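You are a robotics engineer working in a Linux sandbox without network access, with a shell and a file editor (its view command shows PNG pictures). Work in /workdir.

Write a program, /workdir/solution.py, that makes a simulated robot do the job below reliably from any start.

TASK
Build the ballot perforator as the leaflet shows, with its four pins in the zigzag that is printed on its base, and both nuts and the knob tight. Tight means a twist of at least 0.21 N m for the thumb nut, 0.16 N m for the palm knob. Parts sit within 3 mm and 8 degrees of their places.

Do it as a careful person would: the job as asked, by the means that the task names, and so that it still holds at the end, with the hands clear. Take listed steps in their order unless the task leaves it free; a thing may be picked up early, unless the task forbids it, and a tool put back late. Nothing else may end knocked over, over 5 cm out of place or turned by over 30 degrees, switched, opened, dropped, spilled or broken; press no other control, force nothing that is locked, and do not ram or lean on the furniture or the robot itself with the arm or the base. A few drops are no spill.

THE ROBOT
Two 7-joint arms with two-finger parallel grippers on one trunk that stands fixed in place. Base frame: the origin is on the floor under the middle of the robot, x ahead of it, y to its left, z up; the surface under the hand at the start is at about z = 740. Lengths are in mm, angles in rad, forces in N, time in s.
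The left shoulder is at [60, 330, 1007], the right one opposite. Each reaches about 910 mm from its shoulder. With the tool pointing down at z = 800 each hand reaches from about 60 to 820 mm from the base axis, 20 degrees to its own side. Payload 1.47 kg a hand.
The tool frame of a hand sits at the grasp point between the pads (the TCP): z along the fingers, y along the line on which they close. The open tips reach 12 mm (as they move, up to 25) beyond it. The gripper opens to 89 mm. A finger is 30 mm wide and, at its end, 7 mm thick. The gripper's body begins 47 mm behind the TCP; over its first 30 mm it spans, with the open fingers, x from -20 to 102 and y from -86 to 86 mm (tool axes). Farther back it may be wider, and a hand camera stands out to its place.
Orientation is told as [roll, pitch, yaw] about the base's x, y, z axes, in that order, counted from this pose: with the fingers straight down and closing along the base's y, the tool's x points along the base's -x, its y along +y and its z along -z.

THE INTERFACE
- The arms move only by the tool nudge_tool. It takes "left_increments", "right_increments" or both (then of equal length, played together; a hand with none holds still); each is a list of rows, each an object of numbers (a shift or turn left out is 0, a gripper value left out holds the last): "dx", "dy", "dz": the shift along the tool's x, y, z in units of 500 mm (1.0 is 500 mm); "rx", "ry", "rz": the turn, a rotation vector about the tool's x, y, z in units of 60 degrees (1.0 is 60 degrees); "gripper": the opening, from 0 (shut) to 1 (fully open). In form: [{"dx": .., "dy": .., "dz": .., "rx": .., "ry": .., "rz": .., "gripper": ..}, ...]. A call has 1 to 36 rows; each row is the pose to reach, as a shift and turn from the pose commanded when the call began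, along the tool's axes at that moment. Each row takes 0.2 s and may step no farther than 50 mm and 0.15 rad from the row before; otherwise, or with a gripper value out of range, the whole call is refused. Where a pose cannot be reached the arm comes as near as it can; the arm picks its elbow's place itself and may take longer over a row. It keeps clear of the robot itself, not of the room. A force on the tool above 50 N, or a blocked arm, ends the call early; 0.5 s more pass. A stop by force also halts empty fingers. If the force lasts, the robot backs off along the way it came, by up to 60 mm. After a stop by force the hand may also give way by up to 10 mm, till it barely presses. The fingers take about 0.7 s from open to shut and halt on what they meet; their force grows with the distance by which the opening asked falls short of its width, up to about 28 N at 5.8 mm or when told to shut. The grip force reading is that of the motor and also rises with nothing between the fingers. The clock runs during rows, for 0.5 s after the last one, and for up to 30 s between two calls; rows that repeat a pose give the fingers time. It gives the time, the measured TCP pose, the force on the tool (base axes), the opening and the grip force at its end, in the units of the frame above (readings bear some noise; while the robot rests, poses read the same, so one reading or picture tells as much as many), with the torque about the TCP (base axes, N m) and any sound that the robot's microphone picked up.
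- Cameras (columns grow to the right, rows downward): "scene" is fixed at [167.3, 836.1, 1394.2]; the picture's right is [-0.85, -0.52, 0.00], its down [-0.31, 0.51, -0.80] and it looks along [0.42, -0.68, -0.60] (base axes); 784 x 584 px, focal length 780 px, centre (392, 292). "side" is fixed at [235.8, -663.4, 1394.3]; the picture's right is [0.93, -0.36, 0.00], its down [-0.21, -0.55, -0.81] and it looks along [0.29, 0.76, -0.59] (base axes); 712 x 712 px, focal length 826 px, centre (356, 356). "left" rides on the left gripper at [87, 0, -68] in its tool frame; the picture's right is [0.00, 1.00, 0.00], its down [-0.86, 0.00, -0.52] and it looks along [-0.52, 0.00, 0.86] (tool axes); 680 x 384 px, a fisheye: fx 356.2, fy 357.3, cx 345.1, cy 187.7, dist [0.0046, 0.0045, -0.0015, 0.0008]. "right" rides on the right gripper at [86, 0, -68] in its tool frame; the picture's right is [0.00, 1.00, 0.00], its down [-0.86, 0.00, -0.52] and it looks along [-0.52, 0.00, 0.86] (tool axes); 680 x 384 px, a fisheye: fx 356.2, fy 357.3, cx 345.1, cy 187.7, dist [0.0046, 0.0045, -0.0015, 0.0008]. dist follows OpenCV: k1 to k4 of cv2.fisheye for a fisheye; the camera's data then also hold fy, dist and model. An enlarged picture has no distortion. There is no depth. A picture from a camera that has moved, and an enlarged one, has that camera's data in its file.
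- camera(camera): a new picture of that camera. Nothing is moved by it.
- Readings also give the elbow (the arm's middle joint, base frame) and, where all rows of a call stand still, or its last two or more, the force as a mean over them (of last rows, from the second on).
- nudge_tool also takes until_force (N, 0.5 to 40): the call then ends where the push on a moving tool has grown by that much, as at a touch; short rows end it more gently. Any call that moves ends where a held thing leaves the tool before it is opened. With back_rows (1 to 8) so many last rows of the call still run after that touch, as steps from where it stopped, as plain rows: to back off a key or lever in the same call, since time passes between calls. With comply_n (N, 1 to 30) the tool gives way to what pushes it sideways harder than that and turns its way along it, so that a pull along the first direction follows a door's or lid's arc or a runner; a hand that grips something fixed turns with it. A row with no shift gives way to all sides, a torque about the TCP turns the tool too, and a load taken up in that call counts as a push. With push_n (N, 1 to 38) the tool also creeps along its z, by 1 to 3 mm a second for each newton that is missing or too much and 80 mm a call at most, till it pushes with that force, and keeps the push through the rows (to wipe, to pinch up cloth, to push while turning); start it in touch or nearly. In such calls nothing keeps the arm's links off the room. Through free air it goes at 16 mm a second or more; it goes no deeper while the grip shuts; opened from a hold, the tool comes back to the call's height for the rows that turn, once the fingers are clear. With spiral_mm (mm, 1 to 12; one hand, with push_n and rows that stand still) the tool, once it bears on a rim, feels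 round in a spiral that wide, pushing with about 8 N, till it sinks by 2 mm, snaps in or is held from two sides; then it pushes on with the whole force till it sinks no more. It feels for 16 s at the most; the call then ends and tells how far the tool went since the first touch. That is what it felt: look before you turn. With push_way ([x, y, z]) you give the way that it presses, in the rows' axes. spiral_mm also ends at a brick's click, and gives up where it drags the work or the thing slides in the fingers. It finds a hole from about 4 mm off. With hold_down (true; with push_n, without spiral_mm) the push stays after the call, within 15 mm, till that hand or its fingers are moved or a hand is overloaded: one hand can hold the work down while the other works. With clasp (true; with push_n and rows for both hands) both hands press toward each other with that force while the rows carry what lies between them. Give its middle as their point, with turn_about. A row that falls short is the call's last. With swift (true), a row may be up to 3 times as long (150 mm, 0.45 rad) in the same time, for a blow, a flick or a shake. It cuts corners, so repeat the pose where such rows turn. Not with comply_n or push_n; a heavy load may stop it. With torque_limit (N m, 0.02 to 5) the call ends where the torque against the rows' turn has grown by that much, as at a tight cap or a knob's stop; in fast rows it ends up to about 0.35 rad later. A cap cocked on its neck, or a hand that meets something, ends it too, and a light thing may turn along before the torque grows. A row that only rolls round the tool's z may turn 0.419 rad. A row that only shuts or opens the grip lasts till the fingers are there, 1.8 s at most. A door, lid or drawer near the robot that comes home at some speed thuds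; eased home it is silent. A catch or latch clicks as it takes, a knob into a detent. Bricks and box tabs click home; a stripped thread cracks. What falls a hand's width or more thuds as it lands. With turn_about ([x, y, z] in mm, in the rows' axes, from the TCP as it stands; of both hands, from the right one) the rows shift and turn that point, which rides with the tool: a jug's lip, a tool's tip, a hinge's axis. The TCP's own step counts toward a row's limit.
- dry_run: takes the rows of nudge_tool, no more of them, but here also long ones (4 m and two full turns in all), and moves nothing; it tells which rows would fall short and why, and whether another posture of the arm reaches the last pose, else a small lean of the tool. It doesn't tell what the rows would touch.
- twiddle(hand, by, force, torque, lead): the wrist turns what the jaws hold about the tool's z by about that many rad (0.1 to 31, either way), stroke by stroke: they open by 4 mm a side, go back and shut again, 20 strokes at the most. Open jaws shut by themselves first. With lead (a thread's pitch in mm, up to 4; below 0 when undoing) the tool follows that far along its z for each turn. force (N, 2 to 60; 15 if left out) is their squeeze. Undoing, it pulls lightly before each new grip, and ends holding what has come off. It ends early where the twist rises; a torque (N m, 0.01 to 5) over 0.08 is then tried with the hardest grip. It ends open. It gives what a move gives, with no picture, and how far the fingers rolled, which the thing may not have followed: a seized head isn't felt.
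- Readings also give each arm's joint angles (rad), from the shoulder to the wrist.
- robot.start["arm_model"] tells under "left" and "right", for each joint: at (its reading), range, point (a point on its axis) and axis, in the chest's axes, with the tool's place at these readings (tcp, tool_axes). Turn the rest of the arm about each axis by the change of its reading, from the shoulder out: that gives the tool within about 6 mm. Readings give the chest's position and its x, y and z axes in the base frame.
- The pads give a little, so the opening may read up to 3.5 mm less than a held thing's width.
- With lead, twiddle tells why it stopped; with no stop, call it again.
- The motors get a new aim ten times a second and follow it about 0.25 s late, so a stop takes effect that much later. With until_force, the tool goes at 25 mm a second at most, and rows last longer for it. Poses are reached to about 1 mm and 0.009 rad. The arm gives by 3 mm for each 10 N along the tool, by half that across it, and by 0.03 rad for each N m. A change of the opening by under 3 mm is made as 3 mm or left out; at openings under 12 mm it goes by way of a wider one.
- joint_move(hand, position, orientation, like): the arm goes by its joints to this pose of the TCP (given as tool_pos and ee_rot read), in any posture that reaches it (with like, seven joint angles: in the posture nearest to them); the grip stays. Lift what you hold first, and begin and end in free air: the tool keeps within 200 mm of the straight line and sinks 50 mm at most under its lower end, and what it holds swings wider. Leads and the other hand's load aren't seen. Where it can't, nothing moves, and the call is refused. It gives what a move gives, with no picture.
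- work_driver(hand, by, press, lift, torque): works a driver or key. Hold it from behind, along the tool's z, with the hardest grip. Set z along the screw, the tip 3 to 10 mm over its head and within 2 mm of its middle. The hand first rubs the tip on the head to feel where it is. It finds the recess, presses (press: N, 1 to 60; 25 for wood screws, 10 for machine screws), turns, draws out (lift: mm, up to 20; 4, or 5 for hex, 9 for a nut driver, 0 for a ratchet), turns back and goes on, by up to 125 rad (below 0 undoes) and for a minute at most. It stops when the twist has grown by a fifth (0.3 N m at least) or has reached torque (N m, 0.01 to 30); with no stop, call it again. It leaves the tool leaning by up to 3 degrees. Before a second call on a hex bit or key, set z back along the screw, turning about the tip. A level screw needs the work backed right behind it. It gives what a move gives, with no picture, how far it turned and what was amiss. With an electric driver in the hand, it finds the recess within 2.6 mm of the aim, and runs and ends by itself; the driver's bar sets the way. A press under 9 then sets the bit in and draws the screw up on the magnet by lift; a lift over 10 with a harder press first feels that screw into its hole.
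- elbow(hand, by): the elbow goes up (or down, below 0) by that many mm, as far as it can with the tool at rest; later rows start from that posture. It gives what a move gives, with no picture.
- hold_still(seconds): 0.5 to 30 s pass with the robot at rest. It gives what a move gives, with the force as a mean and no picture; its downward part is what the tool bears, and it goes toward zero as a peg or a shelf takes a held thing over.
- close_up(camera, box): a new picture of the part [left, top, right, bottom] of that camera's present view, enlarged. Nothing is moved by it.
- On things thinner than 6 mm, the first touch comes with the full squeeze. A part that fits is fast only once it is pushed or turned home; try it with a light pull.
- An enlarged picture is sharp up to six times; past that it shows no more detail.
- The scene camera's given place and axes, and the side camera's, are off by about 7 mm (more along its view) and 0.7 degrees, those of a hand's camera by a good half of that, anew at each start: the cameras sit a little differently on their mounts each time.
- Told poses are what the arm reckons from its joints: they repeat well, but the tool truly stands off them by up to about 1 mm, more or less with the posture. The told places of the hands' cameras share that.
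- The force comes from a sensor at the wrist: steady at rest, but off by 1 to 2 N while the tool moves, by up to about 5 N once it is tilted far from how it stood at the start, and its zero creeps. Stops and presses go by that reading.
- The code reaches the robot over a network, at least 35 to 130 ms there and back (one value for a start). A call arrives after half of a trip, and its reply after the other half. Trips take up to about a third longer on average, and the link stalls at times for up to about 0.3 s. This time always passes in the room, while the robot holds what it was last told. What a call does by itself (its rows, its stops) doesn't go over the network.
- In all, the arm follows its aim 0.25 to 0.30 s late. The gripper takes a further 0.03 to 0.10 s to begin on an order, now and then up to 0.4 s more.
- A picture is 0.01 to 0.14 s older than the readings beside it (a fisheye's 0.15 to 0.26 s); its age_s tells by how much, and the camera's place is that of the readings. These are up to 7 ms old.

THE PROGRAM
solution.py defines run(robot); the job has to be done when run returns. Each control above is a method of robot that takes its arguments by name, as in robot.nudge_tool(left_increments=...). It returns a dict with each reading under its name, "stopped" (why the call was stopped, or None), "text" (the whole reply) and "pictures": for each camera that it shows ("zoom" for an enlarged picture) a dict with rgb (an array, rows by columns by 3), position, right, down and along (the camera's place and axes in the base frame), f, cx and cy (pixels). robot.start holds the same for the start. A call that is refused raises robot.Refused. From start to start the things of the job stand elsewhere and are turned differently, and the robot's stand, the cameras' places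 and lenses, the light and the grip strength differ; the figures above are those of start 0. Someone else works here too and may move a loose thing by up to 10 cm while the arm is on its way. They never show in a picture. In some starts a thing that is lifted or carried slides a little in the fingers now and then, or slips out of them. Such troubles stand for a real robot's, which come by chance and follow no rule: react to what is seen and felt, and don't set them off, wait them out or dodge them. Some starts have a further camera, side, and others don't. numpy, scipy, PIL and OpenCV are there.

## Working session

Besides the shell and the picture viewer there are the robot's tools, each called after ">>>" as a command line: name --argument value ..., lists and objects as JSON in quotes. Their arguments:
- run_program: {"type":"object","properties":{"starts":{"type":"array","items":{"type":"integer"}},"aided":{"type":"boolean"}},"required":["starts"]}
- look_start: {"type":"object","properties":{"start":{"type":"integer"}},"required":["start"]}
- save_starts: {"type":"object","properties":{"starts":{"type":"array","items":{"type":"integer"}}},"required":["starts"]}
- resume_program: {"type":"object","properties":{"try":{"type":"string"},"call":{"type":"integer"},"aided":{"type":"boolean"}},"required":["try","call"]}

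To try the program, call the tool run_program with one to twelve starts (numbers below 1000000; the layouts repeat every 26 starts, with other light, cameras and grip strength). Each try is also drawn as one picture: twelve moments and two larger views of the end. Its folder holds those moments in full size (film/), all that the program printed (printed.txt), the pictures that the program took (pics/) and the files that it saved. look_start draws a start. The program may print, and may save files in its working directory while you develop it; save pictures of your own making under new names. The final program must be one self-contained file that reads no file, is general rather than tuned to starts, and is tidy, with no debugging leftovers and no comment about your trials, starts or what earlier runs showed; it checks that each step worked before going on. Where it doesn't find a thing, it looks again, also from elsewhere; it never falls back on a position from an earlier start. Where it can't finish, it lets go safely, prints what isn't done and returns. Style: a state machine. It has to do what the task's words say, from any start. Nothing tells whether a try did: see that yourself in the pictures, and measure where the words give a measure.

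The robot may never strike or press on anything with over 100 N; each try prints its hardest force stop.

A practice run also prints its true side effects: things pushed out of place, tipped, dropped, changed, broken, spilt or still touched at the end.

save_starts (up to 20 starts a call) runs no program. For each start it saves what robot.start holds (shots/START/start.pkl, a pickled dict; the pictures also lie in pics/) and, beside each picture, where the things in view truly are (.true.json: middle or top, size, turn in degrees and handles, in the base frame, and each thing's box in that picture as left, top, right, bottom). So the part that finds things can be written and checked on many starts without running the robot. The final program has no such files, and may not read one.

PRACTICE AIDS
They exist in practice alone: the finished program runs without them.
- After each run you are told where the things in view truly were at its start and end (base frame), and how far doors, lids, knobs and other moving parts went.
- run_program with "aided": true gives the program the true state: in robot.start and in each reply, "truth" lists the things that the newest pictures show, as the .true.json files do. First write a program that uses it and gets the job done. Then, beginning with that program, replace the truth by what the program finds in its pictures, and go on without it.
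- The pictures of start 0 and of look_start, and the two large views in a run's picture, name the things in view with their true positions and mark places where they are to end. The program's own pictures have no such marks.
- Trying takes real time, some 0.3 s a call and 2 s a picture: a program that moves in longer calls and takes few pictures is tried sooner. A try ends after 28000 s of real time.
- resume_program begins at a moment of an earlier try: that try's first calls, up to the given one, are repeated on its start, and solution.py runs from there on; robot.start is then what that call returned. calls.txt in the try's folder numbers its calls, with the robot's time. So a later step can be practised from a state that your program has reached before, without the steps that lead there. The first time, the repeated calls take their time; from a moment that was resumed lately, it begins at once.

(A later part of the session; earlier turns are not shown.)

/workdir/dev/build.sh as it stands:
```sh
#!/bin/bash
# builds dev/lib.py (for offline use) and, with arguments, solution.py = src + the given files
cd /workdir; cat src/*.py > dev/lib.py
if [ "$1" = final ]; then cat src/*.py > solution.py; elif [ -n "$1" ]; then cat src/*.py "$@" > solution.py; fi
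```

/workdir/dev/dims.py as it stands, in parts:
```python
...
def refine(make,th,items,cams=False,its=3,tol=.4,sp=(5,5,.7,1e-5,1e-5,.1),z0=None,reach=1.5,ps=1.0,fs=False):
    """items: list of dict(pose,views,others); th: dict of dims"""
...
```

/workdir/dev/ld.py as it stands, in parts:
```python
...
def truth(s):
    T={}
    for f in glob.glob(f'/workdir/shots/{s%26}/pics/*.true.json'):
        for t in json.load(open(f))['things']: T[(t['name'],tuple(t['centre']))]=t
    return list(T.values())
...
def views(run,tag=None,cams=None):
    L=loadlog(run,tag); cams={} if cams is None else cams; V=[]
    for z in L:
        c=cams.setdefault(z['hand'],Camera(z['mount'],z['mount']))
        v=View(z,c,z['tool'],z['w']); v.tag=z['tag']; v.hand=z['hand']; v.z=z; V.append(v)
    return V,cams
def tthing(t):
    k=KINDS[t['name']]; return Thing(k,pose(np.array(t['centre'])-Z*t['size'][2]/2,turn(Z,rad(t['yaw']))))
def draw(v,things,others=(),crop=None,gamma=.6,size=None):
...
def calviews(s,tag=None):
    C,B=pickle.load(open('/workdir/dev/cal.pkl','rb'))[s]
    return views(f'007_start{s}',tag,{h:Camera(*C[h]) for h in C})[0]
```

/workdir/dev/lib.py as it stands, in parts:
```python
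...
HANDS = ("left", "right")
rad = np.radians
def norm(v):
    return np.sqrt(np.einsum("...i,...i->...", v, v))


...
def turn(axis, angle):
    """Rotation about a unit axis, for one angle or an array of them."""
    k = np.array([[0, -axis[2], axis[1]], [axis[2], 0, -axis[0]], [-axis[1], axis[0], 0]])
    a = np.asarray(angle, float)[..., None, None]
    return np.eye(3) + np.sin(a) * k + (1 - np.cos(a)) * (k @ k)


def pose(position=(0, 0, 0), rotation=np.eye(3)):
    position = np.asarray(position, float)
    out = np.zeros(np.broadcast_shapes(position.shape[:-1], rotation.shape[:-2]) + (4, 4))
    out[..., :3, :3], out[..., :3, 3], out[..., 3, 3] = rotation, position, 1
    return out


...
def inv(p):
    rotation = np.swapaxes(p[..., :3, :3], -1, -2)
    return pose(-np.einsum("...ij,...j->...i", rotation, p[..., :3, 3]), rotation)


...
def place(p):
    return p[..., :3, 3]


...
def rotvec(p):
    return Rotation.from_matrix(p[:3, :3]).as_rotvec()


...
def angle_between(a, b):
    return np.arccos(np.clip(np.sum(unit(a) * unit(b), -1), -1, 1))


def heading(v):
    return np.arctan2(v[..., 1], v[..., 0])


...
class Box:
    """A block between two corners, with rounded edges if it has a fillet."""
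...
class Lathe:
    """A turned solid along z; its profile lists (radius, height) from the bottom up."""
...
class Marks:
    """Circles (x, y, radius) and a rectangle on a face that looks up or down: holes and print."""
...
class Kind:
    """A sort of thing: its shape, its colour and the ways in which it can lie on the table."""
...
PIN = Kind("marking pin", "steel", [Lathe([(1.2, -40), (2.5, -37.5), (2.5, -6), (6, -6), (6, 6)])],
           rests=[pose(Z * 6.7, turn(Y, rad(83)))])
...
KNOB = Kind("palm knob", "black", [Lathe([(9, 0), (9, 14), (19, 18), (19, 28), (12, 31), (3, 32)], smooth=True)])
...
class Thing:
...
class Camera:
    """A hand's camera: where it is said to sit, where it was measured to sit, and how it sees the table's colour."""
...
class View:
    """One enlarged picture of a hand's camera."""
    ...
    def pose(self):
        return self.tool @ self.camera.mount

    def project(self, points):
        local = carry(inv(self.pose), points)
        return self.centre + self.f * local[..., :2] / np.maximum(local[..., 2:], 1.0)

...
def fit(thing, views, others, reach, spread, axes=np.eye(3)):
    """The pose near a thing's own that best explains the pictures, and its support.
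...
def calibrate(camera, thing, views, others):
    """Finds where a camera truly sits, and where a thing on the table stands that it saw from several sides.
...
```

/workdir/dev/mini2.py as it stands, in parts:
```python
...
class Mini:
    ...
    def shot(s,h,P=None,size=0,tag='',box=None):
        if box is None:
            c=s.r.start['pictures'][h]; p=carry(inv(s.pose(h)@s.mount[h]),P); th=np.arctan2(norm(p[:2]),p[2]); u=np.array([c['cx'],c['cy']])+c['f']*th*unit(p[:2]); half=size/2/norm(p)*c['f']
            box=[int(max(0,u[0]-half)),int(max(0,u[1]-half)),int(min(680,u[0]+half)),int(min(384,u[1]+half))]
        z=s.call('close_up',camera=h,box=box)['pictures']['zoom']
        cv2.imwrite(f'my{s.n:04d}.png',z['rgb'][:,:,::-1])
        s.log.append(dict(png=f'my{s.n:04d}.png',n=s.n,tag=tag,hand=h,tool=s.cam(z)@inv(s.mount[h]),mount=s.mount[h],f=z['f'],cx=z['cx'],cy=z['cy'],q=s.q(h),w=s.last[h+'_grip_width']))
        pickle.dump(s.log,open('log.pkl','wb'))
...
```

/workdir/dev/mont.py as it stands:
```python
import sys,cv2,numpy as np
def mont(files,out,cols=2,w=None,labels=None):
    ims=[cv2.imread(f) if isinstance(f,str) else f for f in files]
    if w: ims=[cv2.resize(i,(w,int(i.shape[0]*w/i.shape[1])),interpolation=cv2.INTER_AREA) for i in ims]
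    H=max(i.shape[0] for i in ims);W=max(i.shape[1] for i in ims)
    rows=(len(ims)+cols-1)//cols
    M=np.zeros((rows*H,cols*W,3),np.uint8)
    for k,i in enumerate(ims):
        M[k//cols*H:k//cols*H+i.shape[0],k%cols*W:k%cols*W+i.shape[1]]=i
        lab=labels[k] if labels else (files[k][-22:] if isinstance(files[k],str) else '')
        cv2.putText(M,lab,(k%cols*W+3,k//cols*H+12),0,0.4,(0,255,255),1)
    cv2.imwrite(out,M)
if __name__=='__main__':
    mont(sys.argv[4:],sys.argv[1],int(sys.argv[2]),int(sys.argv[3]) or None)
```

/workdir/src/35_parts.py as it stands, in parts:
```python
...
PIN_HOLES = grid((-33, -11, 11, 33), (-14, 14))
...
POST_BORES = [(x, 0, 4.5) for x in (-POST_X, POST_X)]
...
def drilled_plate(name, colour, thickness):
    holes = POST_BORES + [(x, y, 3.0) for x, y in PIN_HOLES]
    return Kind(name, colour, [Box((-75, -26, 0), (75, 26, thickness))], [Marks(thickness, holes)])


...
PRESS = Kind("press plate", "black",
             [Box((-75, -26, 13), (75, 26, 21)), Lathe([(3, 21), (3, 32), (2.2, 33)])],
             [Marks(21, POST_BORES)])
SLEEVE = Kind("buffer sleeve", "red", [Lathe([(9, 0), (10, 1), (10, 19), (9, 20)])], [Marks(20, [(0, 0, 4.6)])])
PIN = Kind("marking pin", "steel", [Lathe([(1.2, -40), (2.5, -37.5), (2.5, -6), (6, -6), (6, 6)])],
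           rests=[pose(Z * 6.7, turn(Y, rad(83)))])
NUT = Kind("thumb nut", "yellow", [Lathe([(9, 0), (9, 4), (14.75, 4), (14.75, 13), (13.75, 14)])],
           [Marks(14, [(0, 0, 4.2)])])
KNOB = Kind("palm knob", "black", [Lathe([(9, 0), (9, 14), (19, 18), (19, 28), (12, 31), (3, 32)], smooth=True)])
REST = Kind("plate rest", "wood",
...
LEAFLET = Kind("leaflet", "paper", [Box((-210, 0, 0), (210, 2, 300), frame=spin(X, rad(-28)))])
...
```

View /workdir/v/a.png

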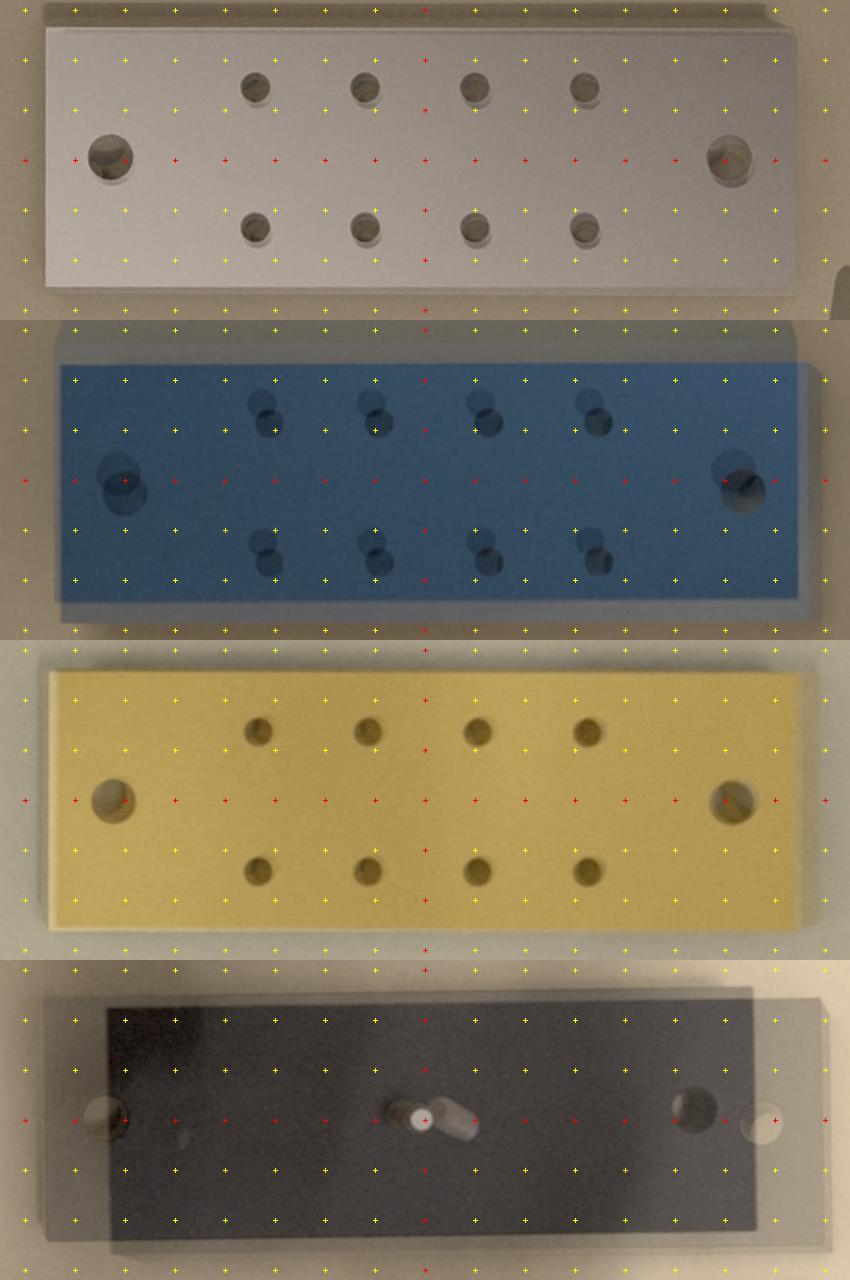

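```bash
cd /workdir/dev && cat > m_plate.py <<'EOF'
from dims import *
def plate(hx,hy,t,bx,br,x0,x1,y,r): return Kind('p','x',[Box((-hx,-hy,0),(hx,hy,t))],[Marks(t,[(x,0,br) for x in (-bx,bx)]+[(a,b,r) for a in (-x1,-x0,x0,x1) for b in (-y,y)])])
def press(hx,hy,t,bx,br,r,top,ch,tr): return Kind('p','x',[Box((-hx,-hy,0),(hx,hy,t)),Lathe([(r,t),(r,top-ch),(tr,top)])],[Marks(t,[(x,0,br) for x in (-bx,bx)])])
ims=[]
for name in ('die plate','guide plate','pin plate','press plate'):
    make,th=(press,dict(hx=75,hy=26,t=8,bx=62,br=4.6,r=3,top=21,ch=2,tr=2.2)) if 'press' in name else (plate,dict(hx=75,hy=26,t=10 if 'guide' in name else 8,bx=62,br=4.6,x0=11,x1=33,y=14,r=2.9))
    items=[]
    for s in range(12):
        t=[t for t in truth(s) if t['name']==name][0]; V=calviews(s,name)
        if t['tilt']==0 and len(V)==2:
            T=Thing(make(**th),tthing(t).pose); T.pose,q=fit(T,V,[],5,(2,2,2,.1,.1,1)); print(name,s,'%.2f'%q,place(T.pose)-place(tthing(t).pose),[(fit(T,[v],[],8,(3,3,.01,.1,.1,1))[0]-T.pose)[:2,3] for v in V])
            if q>.45: items.append(dict(pose=T.pose,views=V))
    th=refine(make,th,items,False,4,.4,sp=(5,5,5,.003,.003,.1))
    T=Thing(make(**th),items[0]['pose']); ims+=[draw(v,[T],crop=T) for v in items[0]['views']]
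mont(ims,'/workdir/v/a.png',4,450)
EOF
python m_plate.py
```

```text
die plate 1 0.75 [-0.78  0.31 -0.83] [array([ 0.1, -0.9]), array([-0.01,  0.03])]
die plate 3 0.71 [ 0.03 -0.72  0.15] [array([-0.05,  0.11]), array([ 0.05, -0.13])]
die plate 5 0.82 [ 0.22  0.94 -0.67] [array([-0.07, -0.04]), array([0.07, 0.03])]
die plate 7 0.68 [-0.38  0.21 -0.38] [array([-0.24,  0.07]), array([ 0.33, -0.3 ])]
die plate 9 0.59 [-1.28  0.88 -0.97] [array([ 0.09, -0.13]), array([-1.07,  0.43])]
support 0.741 [0.62 0.72 0.74 0.77] hx=75.08(0.02) hy=26.04(0.01) t=8.35(0.08) bx=62.04(0.03) br=4.40(0.02) x0=11.01(0.02) x1=33.02(0.02) y=14.01(0.02) r=2.76(0.01) last step 0.004
guide plate 2 0.64 [-0.15  1.18  0.01] [array([1.07, 0.11]), array([ 0.06, -0.03])]
guide plate 3 0.60 [ 0.85 -1.11 -0.79] [array([-1.64,  0.25]), array([0.03, 0.  ])]
guide plate 4 0.70 [ 0.9   2.04 -3.23] [array([ 0.08, -0.12]), array([ 0.72, -0.37])]
guide plate 5 0.71 [ 0.64  1.83 -0.38] [array([-0.19, -0.15]), array([0.25, 0.13])]
guide plate 7 0.52 [ 0.26 -1.17 -0.26] [array([-1.88,  1.52]), array([ 0.02, -0.06])]
guide plate 9 0.66 [-0.28  1.38  0.57] [array([-1.51, -0.52]), array([0.01, 0.08])]
guide plate 10 0.56 [ 1.71  1.01 -0.76] [array([-0.02,  0.01]), array([-3.59,  0.71])]
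support 0.661 [0.56 0.59 0.62 0.67] hx=75.16(0.02) hy=26.03(0.01) t=9.58(0.05) bx=62.19(0.03) br=4.37(0.02) x0=11.04(0.02) x1=33.09(0.02) y=14.02(0.02) r=2.77(0.01) last step 0.025
pin plate 0 0.64 [ 0.18  0.21 -1.28] [array([-0.01,  0.05]), array([-0.87, -0.13])]
pin plate 1 0.69 [-0.2   0.18 -0.94] [array([ 1.61, -0.29]), array([ 0.01, -0.01])]
pin plate 2 0.72 [ 0.53 -0.22 -0.78] [array([ 0.05, -0.05]), array([-0.3 , -0.98])]
pin plate 4 0.86 [-0.41  0.08 -0.39] [array([0.02, 0.03]), array([-0.01, -0.03])]
pin plate 6 0.75 [-0.85  0.98 -0.65] [array([-0.01, -0.02]), array([ 0.58, -0.33])]
pin plate 7 0.74 [ 1.08  1.46 -0.82] [array([ 0.19, -0.06]), array([-0.45,  0.05])]
pin plate 8 0.66 [-0.09 -0.35 -0.22] [array([-0.01, -0.03]), array([ 0.93, -0.24])]
pin plate 11 0.73 [-0.75 -0.29 -1.96] [array([-0.21,  0.02]), array([ 0.3 , -0.06])]
support 0.736 [0.64 0.67 0.7  0.75] hx=75.05(0.02) hy=26.03(0.01) t=8.02(0.06) bx=62.08(0.02) br=4.48(0.02) x0=11.02(0.02) x1=33.06(0.02) y=14.03(0.01) r=2.84(0.01) last step 0.014
press plate 0 0.72 [ 0.15  1.67 -1.83] [array([-0.09, -0.44]), array([0.1 , 0.04])]
press plate 1 0.62 [-0.17 -0.14 -1.72] [array([ 3.36, -0.79]), array([ 0.18, -0.96])]
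press plate 2 0.70 [ 0.29 -0.48 -0.1 ] [array([0.07, 0.01]), array([-0.31, -0.35])]
press plate 7 0.56 [-0.12  0.16  1.14] [array([-1.26,  1.73]), array([-0.02, -0.07])]
press plate 10 0.72 [0.69 0.34 2.23] [array([-0.85, -0.68]), array([ 0.1 , -0.01])]
press plate 11 0.69 [-1.23  1.6   0.81] [array([ 1.9 , -0.42]), array([-0.1 , -0.54])]
support 0.675 [0.57 0.61 0.7  0.7 ] hx=74.97(0.02) hy=25.95(0.01) t=8.27(0.06) bx=62.00(0.03) br=4.57(0.02) r=3.02(0.03) top=21.11(0.12) ch=1.91(0.19) tr=2.25(0.05) last step 0.016
```

View /workdir/v/a.png

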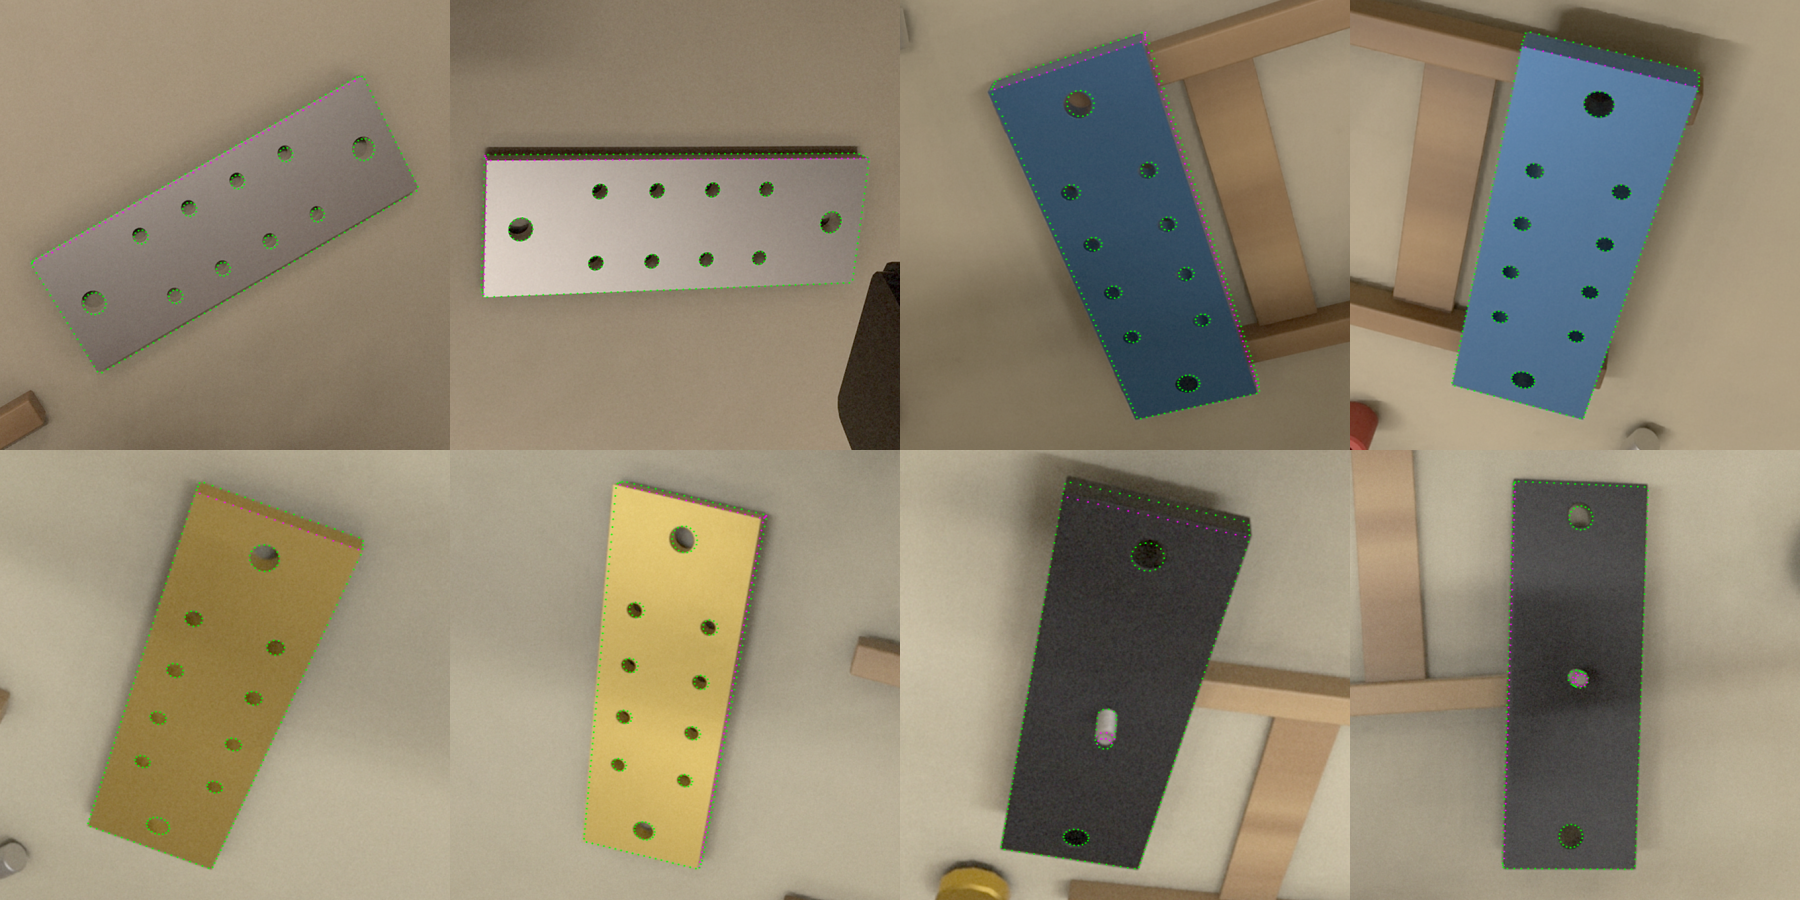

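```bash
cd /workdir/dev && cat e4.py
```

```text
def run(robot):
    b=Mini(robot); rng=np.random.default_rng(int(robot.start['left_tool_pos'][0]*10))
    TT={}
    def upd(r):
        for t in r.get('truth',[]): TT.setdefault((t['name'],tuple(t['centre'])),t)
    upd(robot.start)
    call=b.call
    def call2(*a,**k):
        r=call(*a,**k); upd(r); return r
    b.call=call2
    base=[t for t in TT.values() if t['name']=='perforator base'][0]
    B=pose([*base['centre'][:2],740],turn(Z,rad(base['yaw'])))
    b.park('right')
    def look(h,P,size,tag,yaws):
        for y0 in yaws:
            for k in range(60):
                E=b.eye(h,P+rng.normal(0,25,3)*[1,1,0],y0+rng.uniform(-1,1)*(.4+k/20),rng.uniform(-.2,.55),rng.uniform(270,310),rng.uniform(-.2,.2))
                if E[2,3]>915 and E[0,3]<740 and b.jm(h,E):
                    b.shot(h,P,size,tag); b.log[-1]['P']=P; break
    for h,pts in (('left',((450,530),(740,530),(740,335),(450,335),(450,140),(740,140))),('right',((450,-250),(740,-250),(740,-55),(450,-55)))):
        for x,y in pts:
            if b.jm(h,b.eye(h,[x,y,740],np.pi,rad(31),350)): b.shot(h,box=[148,0,532,384],tag='survey')
        look(h,carry(B,[0,0,35]),230,'base',(1,2.4,3.8,5.2))
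        for y0 in (1.5,4.5):
            for t in sorted(TT.values(),key=lambda t:t['centre'][1]*(y0-3)):
                if (t['centre'][1]>60)==(h=='left') and not any(k in t['name'] for k in ('base','rest','block')):
                    look(h,np.array(t['centre']),190 if 'plate' in t['name'] else 80,t['name'],[y0])
        b.park(h)
        for g in (50,12):
            b.grip(h,g); b.shot(h,carry(b.pose(h),Z*10),max(60,g+40),'fingers')
        b.grip(h,89)
    pickle.dump(list(TT.values()),open('truth.pkl','wb'))
```

```bash
cd /workdir && python - <<'EOF'
p='src/35_parts.py'; s=open(p).read()
s=s.replace("(x, y, 3.0) for x, y in PIN_HOLES","(x, y, 2.8) for x, y in PIN_HOLES")
s=s.replace("[Box((-75, -26, 13), (75, 26, 21)), Lathe([(3, 21), (3, 32), (2.2, 33)])]","[Box((-75, -26, 0), (75, 26, 8)), Lathe([(3, 8), (3, 19), (2.2, 21)])]").replace("Marks(21, POST_BORES)","Marks(8, POST_BORES)")
open(p,'w').write(s)
s=open('dev/e4.py').read()
s=s.replace("b.shot(h,P,size,tag); b.log[-1]['P']=P; break","""if tag=='base': b.shot(h,P,size,'base0')
                    time.sleep(.5); b.shot(h,P,size,tag); b.log[-1]['P']=P
                    if tag=='base': time.sleep(2); b.shot(h,P,size,'base2')
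                    break""").replace("b.shot(h,box=[148,0,532,384],tag='survey')","time.sleep(.5); b.shot(h,box=[148,0,532,384],tag='survey')")
open('dev/e5.py','w').write(s)
EOF
dev/build.sh dev/mini2.py dev/e5.py
```

```text
(no output)
```

>>> run_program --starts '[11,10]' --aided true

```text
start 11: the program ran to its end; ended at 162 s after 117 calls; force stops 0; side effects: none; picture: runs/008_start11/film.png
truly, at the start (base frame, mm): perforator base middle [495.0, 205.0, 792.0], turned -85.0 degrees; die plate middle [610.0, 568.0, 756.0], turned 46.0 degrees; guide plate middle [535.0, 408.0, 752.0], turned -14.0 degrees; pin plate middle [725.0, -214.0, 744.0], turned -16.0 degrees; press plate middle [461.0, 6.0, 750.0], turned -12.0 degrees; marking pin middle [653.0, 96.0, 745.0], turned 66.0 degrees; marking pin middle [603.0, 250.0, 745.0], turned -2.0 degrees; marking pin middle [591.0, 131.0, 745.0], turned 27.0 degrees; marking pin middle [755.0, 465.0, 745.0], turned 121.0 degrees; buffer sleeve middle [668.0, 212.0, 750.0], turned 62.0 degrees; buffer sleeve middle [749.0, 406.0, 750.0], turned 15.0 degrees; thumb nut middle [703.0, -13.0, 747.0], turned 59.0 degrees; thumb nut middle [811.0, -58.0, 747.0], turned -29.0 degrees; palm knob middle [779.0, 46.0, 756.0], turned -68.0 degrees; plate rest middle [592.0, 497.0, 746.0], turned -127.0 degrees; plate rest middle [588.0, -28.0, 746.0], turned -93.0 degrees
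truly, at the end (base frame, mm): perforator base middle [495.0, 205.0, 792.0], turned -85.0 degrees; die plate middle [610.0, 568.0, 756.0], turned 46.0 degrees; guide plate middle [535.0, 408.0, 752.0], turned -14.0 degrees; pin plate middle [725.0, -214.0, 744.0], turned -16.0 degrees; press plate middle [461.0, 6.0, 750.0], turned -12.0 degrees; marking pin middle [653.0, 96.0, 745.0], turned 66.0 degrees; marking pin middle [603.0, 250.0, 745.0], turned -2.0 degrees; marking pin middle [591.0, 131.0, 745.0], turned 27.0 degrees; marking pin middle [755.0, 465.0, 745.0], turned 121.0 degrees; buffer sleeve middle [668.0, 212.0, 750.0], turned 62.0 degrees; buffer sleeve middle [749.0, 406.0, 750.0], turned 15.0 degrees; thumb nut middle [703.0, -13.0, 747.0], turned 59.0 degrees; thumb nut middle [811.0, -58.0, 747.0], turned -29.0 degrees; palm knob middle [779.0, 46.0, 756.0], turned -68.0 degrees; plate rest middle [592.0, 497.0, 746.0], turned -127.0 degrees

start 10: the program ran to its end; ended at 167 s after 117 calls; force stops 0; side effects: none; picture: runs/008_start10/film.png
truly, at the start (base frame, mm): perforator base middle [645.0, 190.0, 792.0], turned -90.0 degrees; die plate middle [597.0, 428.0, 747.0], turned 31.0 degrees; guide plate middle [827.0, 478.0, 745.0], turned 112.0 degrees; pin plate middle [541.0, 26.0, 752.0], turned 2.0 degrees; press plate middle [511.0, 187.0, 750.0], turned -135.0 degrees; marking pin middle [803.0, 332.0, 745.0], turned 116.0 degrees; marking pin middle [726.0, 274.0, 745.0], turned -117.0 degrees; marking pin middle [675.0, 53.0, 745.0], turned -54.0 degrees; marking pin middle [725.0, 114.0, 745.0], turned -150.0 degrees; buffer sleeve middle [750.0, 331.0, 750.0], turned -107.0 degrees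; buffer sleeve middle [726.0, 225.0, 750.0], turned -48.0 degrees; thumb nut middle [769.0, -41.0, 747.0], turned -29.0 degrees; thumb nut middle [644.0, -204.0, 747.0], turned -119.0 degrees; palm knob middle [777.0, -181.0, 756.0], turned 76.0 degrees; plate rest middle [603.0, 462.0, 746.0], turned -58.0 degrees; plate rest middle [616.0, -60.0, 746.0], turned -94.0 degrees
truly, at the end (base frame, mm): perforator base middle [645.0, 190.0, 792.0], turned -90.0 degrees; die plate middle [597.0, 428.0, 747.0], turned 31.0 degrees; guide plate middle [827.0, 478.0, 745.0], turned 112.0 degrees; pin plate middle [541.0, 26.0, 752.0], turned 2.0 degrees; press plate middle [511.0, 187.0, 750.0], turned -135.0 degrees; marking pin middle [803.0, 332.0, 745.0], turned 116.0 degrees; marking pin middle [726.0, 274.0, 745.0], turned -117.0 degrees; marking pin middle [675.0, 53.0, 745.0], turned -54.0 degrees; marking pin middle [725.0, 114.0, 745.0], turned -150.0 degrees; buffer sleeve middle [750.0, 331.0, 750.0], turned -107.0 degrees; buffer sleeve middle [726.0, 225.0, 750.0], turned -48.0 degrees; thumb nut middle [769.0, -41.0, 747.0], turned -29.0 degrees; thumb nut middle [644.0, -204.0, 747.0], turned -119.0 degrees; palm knob middle [777.0, -181.0, 756.0], turned 76.0 degrees; plate rest middle [603.0, 462.0, 746.0], turned -58.0 degrees
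```

```bash
cd /workdir/dev && python - <<'EOF'
from ld import *
for s in (10,11):
  t=[t for t in truth(s) if 'base' in t['name']][0]; P={}
  for tag in ('base0','base','base2'):
    V,cams=views(f'008_start{s}',tag); P[tag]=np.array([place(v.tool) for v in V])
    for h in HANDS:
        b=tthing(t); m=calibrate(cams[h],b,[v for v in V if v.hand==h],[]); D=inv(cams[h].told)@cams[h].mount
        print(s,tag,h,place(D),np.degrees(rotvec(D)),place(b.pose)-[*t['centre'][:2],740],'%.2f'%(np.degrees(heading(b.pose[:3,0]))-t['yaw']),m)
  print(norm(P['base0']-P['base2']),norm(P['base']-P['base2']))
  for name in ('die plate','guide plate','pin plate','press plate'):
    t=[t for t in truth(s) if t['name']==name][0]; V,_=views(f'008_start{s}',name,cams)
    if t['tilt']==0:
        T=tthing(t); print(name,[(fit(T,[v],[],8,(3,3,.01,.1,.1,1))[0]-T.pose)[:2,3] for v in V])
EOF
```

```text
10 base0 left [-0.24  0.41  0.67] [-0.13 -0.07 -0.07] [0.8  0.12 0.02] 0.18 [0.13 0.21 0.38 0.44]
10 base0 right [ -2.16   0.47 -18.4 ] [-0.42  0.34  0.02] [-0.14  0.09  0.  ] -0.05 [0.95 0.23 0.61 0.45]
10 base left [-0.38  0.52  0.38] [-0.11 -0.12 -0.02] [0.37 0.06 0.08] 0.16 [0.15 0.14 0.13 0.14]
10 base right [ -2.13   0.19 -17.97] [-0.44  0.35  0.05] [ 0.3   0.05 -0.01] 0.00 [0.13 0.14 0.2  0.2 ]
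10 base2 left [-0.28  0.54  0.43] [-0.11 -0.14  0.01] [0.41 0.04 0.03] 0.15 [0.14 0.14 0.14 0.14]
10 base2 right [ -2.18   0.19 -17.94] [-0.44  0.36  0.04] [ 0.31  0.05 -0.01] 0.00 [0.15 0.14 0.18 0.2 ]
[0.12 0.37 0.13 0.23 0.15 0.32 0.36 0.2 ] [0.1  0.11 0.1  0.01 0.1  0.12 0.01 0.1 ]
guide plate [array([-2.84,  1.34]), array([0.52, 0.75])]
press plate [array([0.81, 0.31]), array([ 0.65, -0.03])]
11 base0 left [3.45 1.59 0.09] [-0.13  0.07  0.43] [ 1.02 -0.24  0.02] -0.06 [0.97 0.64 0.36 0.3 ]
11 base0 right [ 0.27 -1.36 -6.3 ] [ 0.32  0.38 -0.37] [ 0.4 -0.7  0. ] 0.63 [0.47 0.53 0.42 0.46]
11 base left [ 3.5   0.94 -0.35] [-0.14  0.    0.41] [ 1.26 -0.18  0.12] -0.18 [0.54 0.34 0.29 0.43]
11 base right [ 0.25 -1.6  -6.22] [ 0.31  0.31 -0.21] [ 0.44 -0.49 -0.03] 0.49 [0.17 0.32 0.17 0.18]
11 base2 left [ 3.47  0.93 -0.32] [-0.15  0.01  0.39] [ 1.18 -0.18  0.11] -0.15 [0.55 0.26 0.28 0.43]
11 base2 right [ 0.26 -1.71 -6.17] [ 0.3   0.3  -0.21] [ 0.44 -0.39 -0.04] 0.48 [0.17 0.33 0.17 0.16]
[0.13 0.21 0.13 0.2  0.51 0.29 0.27 0.27] [0.15 0.09 0.01 0.16 0.01 0.09 0.1  0.1 ]
pin plate [array([-0.1 , -0.49]), array([-0.44,  0.16])]
press plate [array([1.06, 1.61]), array([ 0.34, -1.22])]
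```

```bash
cd /workdir
cd dev && python - <<'EOF'
from ld import *
ims=[]
for name in ('marking pin','buffer sleeve','thumb nut','palm knob'):
    L=[]
    for s in (0,1,2,3,4):
        for v in calviews(s,name):
            t=[t for t in truth(s) if np.allclose(t['centre'],v.z['P'])][0]; T=tthing(t)
            if T.kind is PIN: T.pose=pose(np.array(t['centre'])+Z*17)
            L.append((angle_between(place(v.pose)-T.middle,Z),draw(v,[],crop=Thing(KNOB,pose(T.middle-Z*16)) if T.kind is PIN else T,size=330)))
    L.sort(key=lambda a:-a[0]); ims+=[a[1] for a in L[:4]+L[-1:]]
mont(ims,'/workdir/v/a.png',5,330)
EOF
```

```text
(no output)
```

View /workdir/v/a.png

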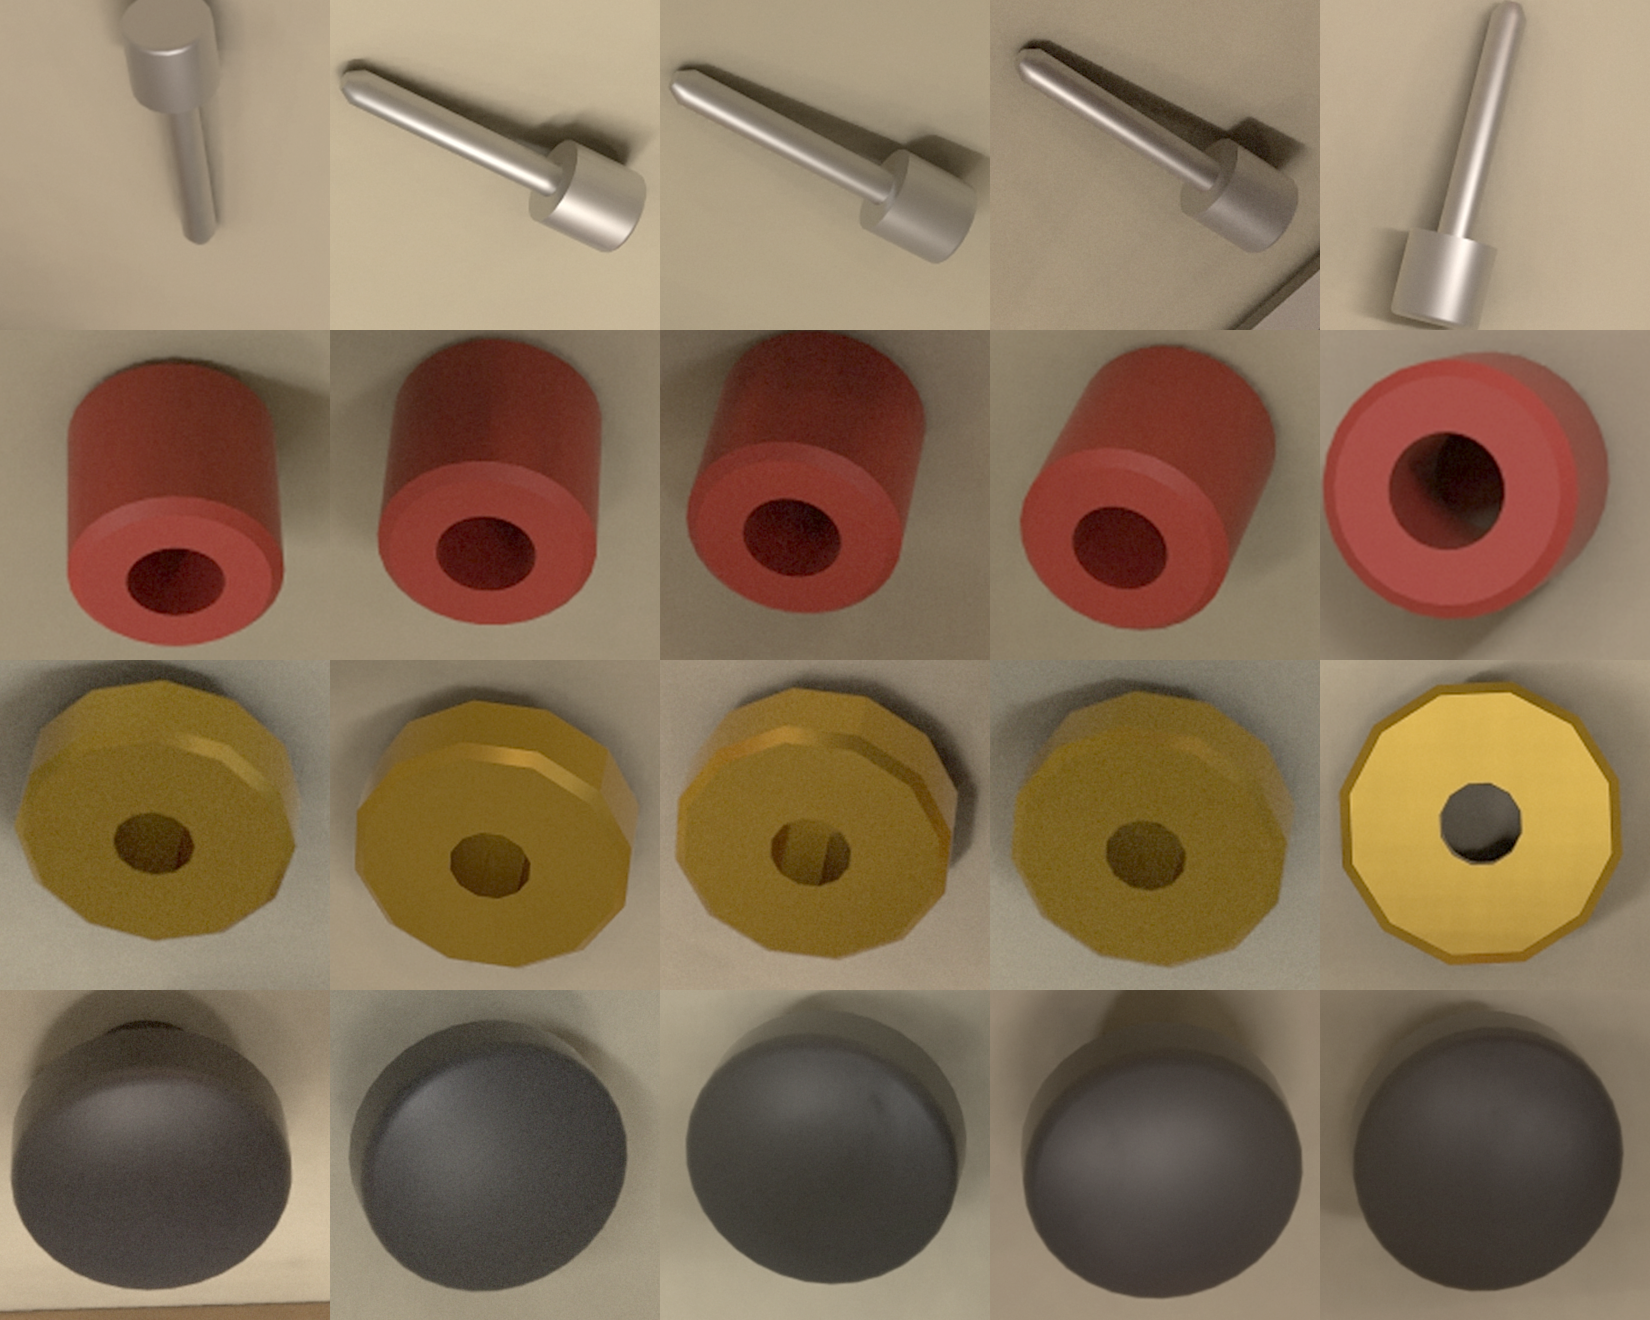

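```bash
cd /workdir/dev && cat > m_small.py <<'EOF'
from dims import *
def sleeve(r,rt,c,h): return Kind('s','x',[Lathe([(r,0),(r,20-c),(rt,20)])],[Marks(20,[(0,0,h)])])
def nut(rc,z1,r,c,rt,h): return Kind('s','x',[Lathe([(rc,0),(rc,z1),(r,z1),(r,14-c),(rt,14)])],[Marks(14,[(0,0,h)])])
def knob(rs,z1,z2,r,z3,z4): return Kind('s','x',[Lathe([(rs,0),(rs,z1),(r,z2),(r,z3),(13,z4),(3,32)],smooth=True)])
def pin(rt,c,r,z,R,tip): return Kind('s','x',[Lathe([(rt,tip),(r,tip+c),(r,z),(R,z),(R,6)])])
ims=[]
for name,make,th in (('buffer sleeve',sleeve,dict(r=10,rt=9,c=1.5,h=4.5)),('thumb nut',nut,dict(rc=9,z1=4,r=14.8,c=1,rt=13.8,h=4.2)),('palm knob',knob,dict(rs=9,z1=14,z2=18,r=19,z3=27,z4=31)),('marking pin',pin,dict(rt=1.2,c=2.5,r=2.5,z=-6,R=6,tip=-40))):
    items=[]
    for s in range(12):
        for v in calviews(s,name):
            t=[t for t in truth(s) if np.allclose(t['centre'],v.z['P'],atol=2)][0]; T=Thing(make(**th),tthing(t).pose)
            if 'pin' in name:
                best=max((fit(Thing(T.kind,pose([*t['centre'][:2],740],turn(Z,a))@PIN.rests[0]@pose(Z*17)),[v],[],8,(2,2,0,0,0,10)) for a in rad(np.arange(0,360,20))),key=lambda a:a[1]) if s<3 else (0,0)
                T.pose,q=best
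            else: T.pose,q=fit(T,[v],[],6,(2,2,0,0,0,0))
            if q>.35: items.append(dict(pose=T.pose,views=[v]))
    print(name,len(items)); th=refine(make,th,items,False,5,.5,sp=(5,5,1e-3,1e-5,1e-5,.1),ps=.3)
    for I in items[:5]: T=Thing(make(**th),I['pose']); ims+=[draw(v,[T],crop=T,size=330) for v in I['views']]
mont(ims,'/workdir/v/a.png',5,330)
EOF
time python m_small.py; python - <<'EOF'
import pickle
L=pickle.load(open('/workdir/runs/005_start0/log.pkl','rb')); print([(i,z['tag']) for i,z in enumerate(L)], L[0].keys())
EOF
```

```text
buffer sleeve 48
support 0.817 [0.74 0.76 0.76 0.76] r=9.91(0.00) rt=8.84(0.01) c=1.48(0.02) h=4.49(0.01) last step 0.012
thumb nut 44
support 0.773 [0.68 0.7  0.71 0.72] rc=9.00(0.30) z1=4.71(0.03) r=14.56(0.00) c=1.33(0.02) rt=13.63(0.01) h=4.20(0.01) last step 0.190
palm knob 24
support 0.743 [0.67 0.67 0.67 0.68] rs=8.62(0.12) z1=14.00(0.30) z2=17.28(0.17) r=18.81(0.02) z3=26.50(0.16) z4=31.00(0.30) last step 0.128
marking pin 22
support 0.647 [0.58 0.59 0.59 0.59] rt=1.20(0.06) c=1.94(0.06) r=2.49(0.01) z=-5.66(0.02) R=6.13(0.01) tip=-39.48(0.05) last step 0.065
[(0, 'die'), (1, 'die'), (2, 'die'), (3, 'guide'), (4, 'guide'), (5, 'guide'), (6, 'sleeve'), (7, 'sleeve'), (8, 'sleeve'), (9, 'pin'), (10, 'pin'), (11, 'pin'), (12, 'base'), (13, 'post'), (14, 'post'), (15, 'label'), (16, 'base'), (17, 'post'), (18, 'post'), (19, 'label'), (20, 'base'), (21, 'post'), (22, 'post'), (23, 'label'), (24, 'block'), (25, 'block'), (26, 'block'), (27, 'pinplate'), (28, 'pinplate'), (29, 'pinplate'), (30, 'press'), (31, 'press'), (32, 'press'), (33, 'nut'), (34, 'nut'), (35, 'nut'), (36, 'knob'), (37, 'knob'), (38, 'knob'), (39, 'press'), (40, 'nut'), (41, 'knob'), (42, 'fingers'), (43, 'fingers'), (44, 'fingers'), (45, 'fingers')]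 dict_keys(['position', 'right', 'down', 'along', 'f', 'cx', 'cy', 'age_s', 'rgb', 'tool', 'tag', 'hand', 'q', 'w', 'box'])
real	0m49.476s
user	1m24.938s
sys	0m0.587s
```

```bash
cd /workdir/dev && python - <<'EOF'
from ld import *
L=pickle.load(open('/workdir/runs/005_start0/log.pkl','rb')); C,_=pickle.load(open('cal.pkl','rb'))[0]
ims=[]
K={'nut':Kind('s','x',[Lathe([(9,0),(9,4),(13.6,4),(14.6,5),(14.6,12.8),(13.6,14)])],[Marks(14,[(0,0,4.2)])]),'knob':Kind('s','x',[Lathe([(9,0),(9,14),(18.8,17.5),(18.8,26.5),(13,31),(3,32)],smooth=True)])}
for i in (40,41,37,38):
    z=L[i]; c=Camera(*C[z['hand']]); cp=pose(z['position'],Rotation.from_matrix(np.c_[z['right'],z['down'],z['along']]).as_matrix()); v=View(z,c,cp@inv(c.told),z['w'])
    ts=[t for t in truth(0) if z['tag'] in t['name']]; t=min(ts,key=lambda t:norm(v.project(np.array(t['centre']))-340)); T=Thing(K[z['tag']],tthing(t).pose); T.pose,q=fit(T,[v],[],6,(2,2,0,0,0,0)); print(q,np.degrees(angle_between(place(v.pose)-T.middle,Z)))
    ims.append(draw(v,[T],crop=T,size=412))
a=cv2.imread('/workdir/v/a.png'); cv2.imwrite('/workdir/v/a.png',np.vstack([np.hstack(ims),a[990:,:1648]]))
EOF
```

```text
0.7530225655255061 65.1479801388596
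0.712057944870434 65.05659614855222
0.7622483933393107 31.369402066093958
0.766370390093435 31.07231417624356
```

View /workdir/v/a.png

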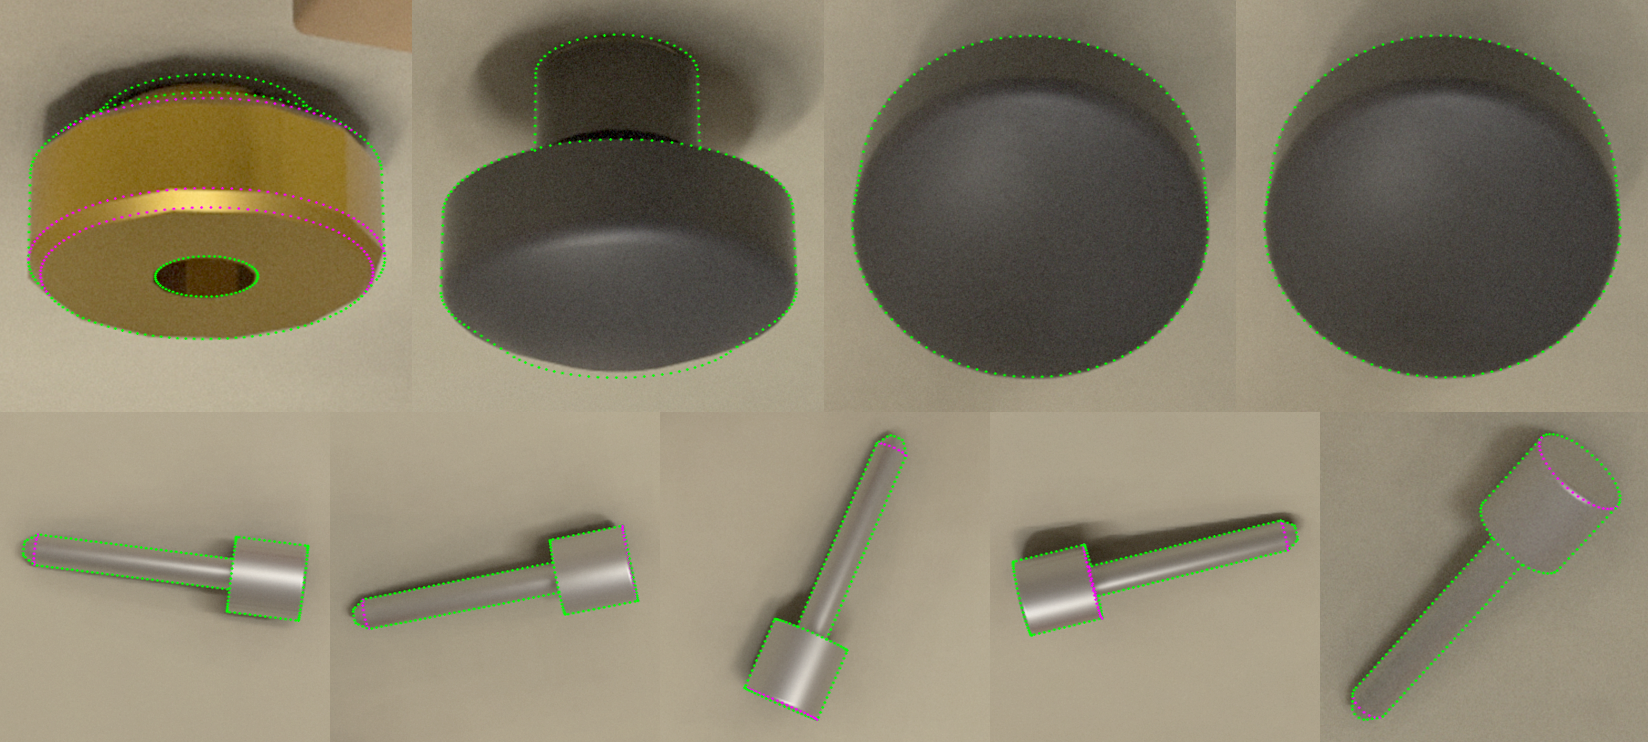

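```bash
cd /workdir && python - <<'EOF'
p='src/35_parts.py'; s=open(p).read()
s=s.replace("Lathe([(9, 0), (10, 1), (10, 19), (9, 20)])], [Marks(20, [(0, 0, 4.6)])]","Lathe([(9.94, 0), (9.94, 18.5), (8.9, 20)])], [Marks(20, [(0, 0, 4.5)])]")
s=s.replace("[(1.2, -40), (2.5, -37.5), (2.5, -6), (6, -6), (6, 6)]","[(1.1, -40), (2.5, -37.8), (2.5, -6), (6, -6), (6, 5.8)]")
s=s.replace("[(9, 0), (9, 4), (14.75, 4), (14.75, 13), (13.75, 14)]","[(8, 0), (8, 4.6), (14.7, 4.6), (14.7, 12.8), (13.7, 14)]")
s=s.replace("[(9, 0), (9, 14), (19, 18), (19, 28), (12, 31), (3, 32)]","[(9, 0), (9, 14), (18.85, 17.3), (18.85, 26.7), (14, 29.8), (3, 32)]")
open(p,'w').write(s)
EOF
dev/build.sh; cd dev; python - <<'EOF'
from ld import *
from m_base import rect,ticks
ims=[]
for s in (1,0):
    V=calviews(s,'survey'); TT=pickle.load(open(f'/workdir/runs/007_start{s}/truth.pkl','rb'))
    for t in TT:
        if 'leaflet' in t['name']: print(t); L=t
    th=[tthing(t) for t in TT if 'rest' in t['name'] or 'block' in t['name']]
    th.append(Thing(LEAFLET,pose([*L['centre'][:2],740],turn(Z,rad(L['yaw'])))@pose([0,-96,0])))
    ims+=[draw(V[i],th) for i in (2,5,8)]
mont(ims,'/workdir/v/a.png',3,600)
EOF
```

```text
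{'name': 'leaflet', 'centre': [916.0, 141.0, 873.0], 'size': [420.0, 193.0, 265.0], 'yaw': -91.0, 'tilt': 0, 'foot_top_z': [740.0, 1005.0]}
{'name': 'leaflet', 'centre': [913.0, 167.0, 873.0], 'size': [420.0, 193.0, 265.0], 'yaw': -89.0, 'tilt': 0, 'foot_top_z': [740.0, 1005.0]}
```

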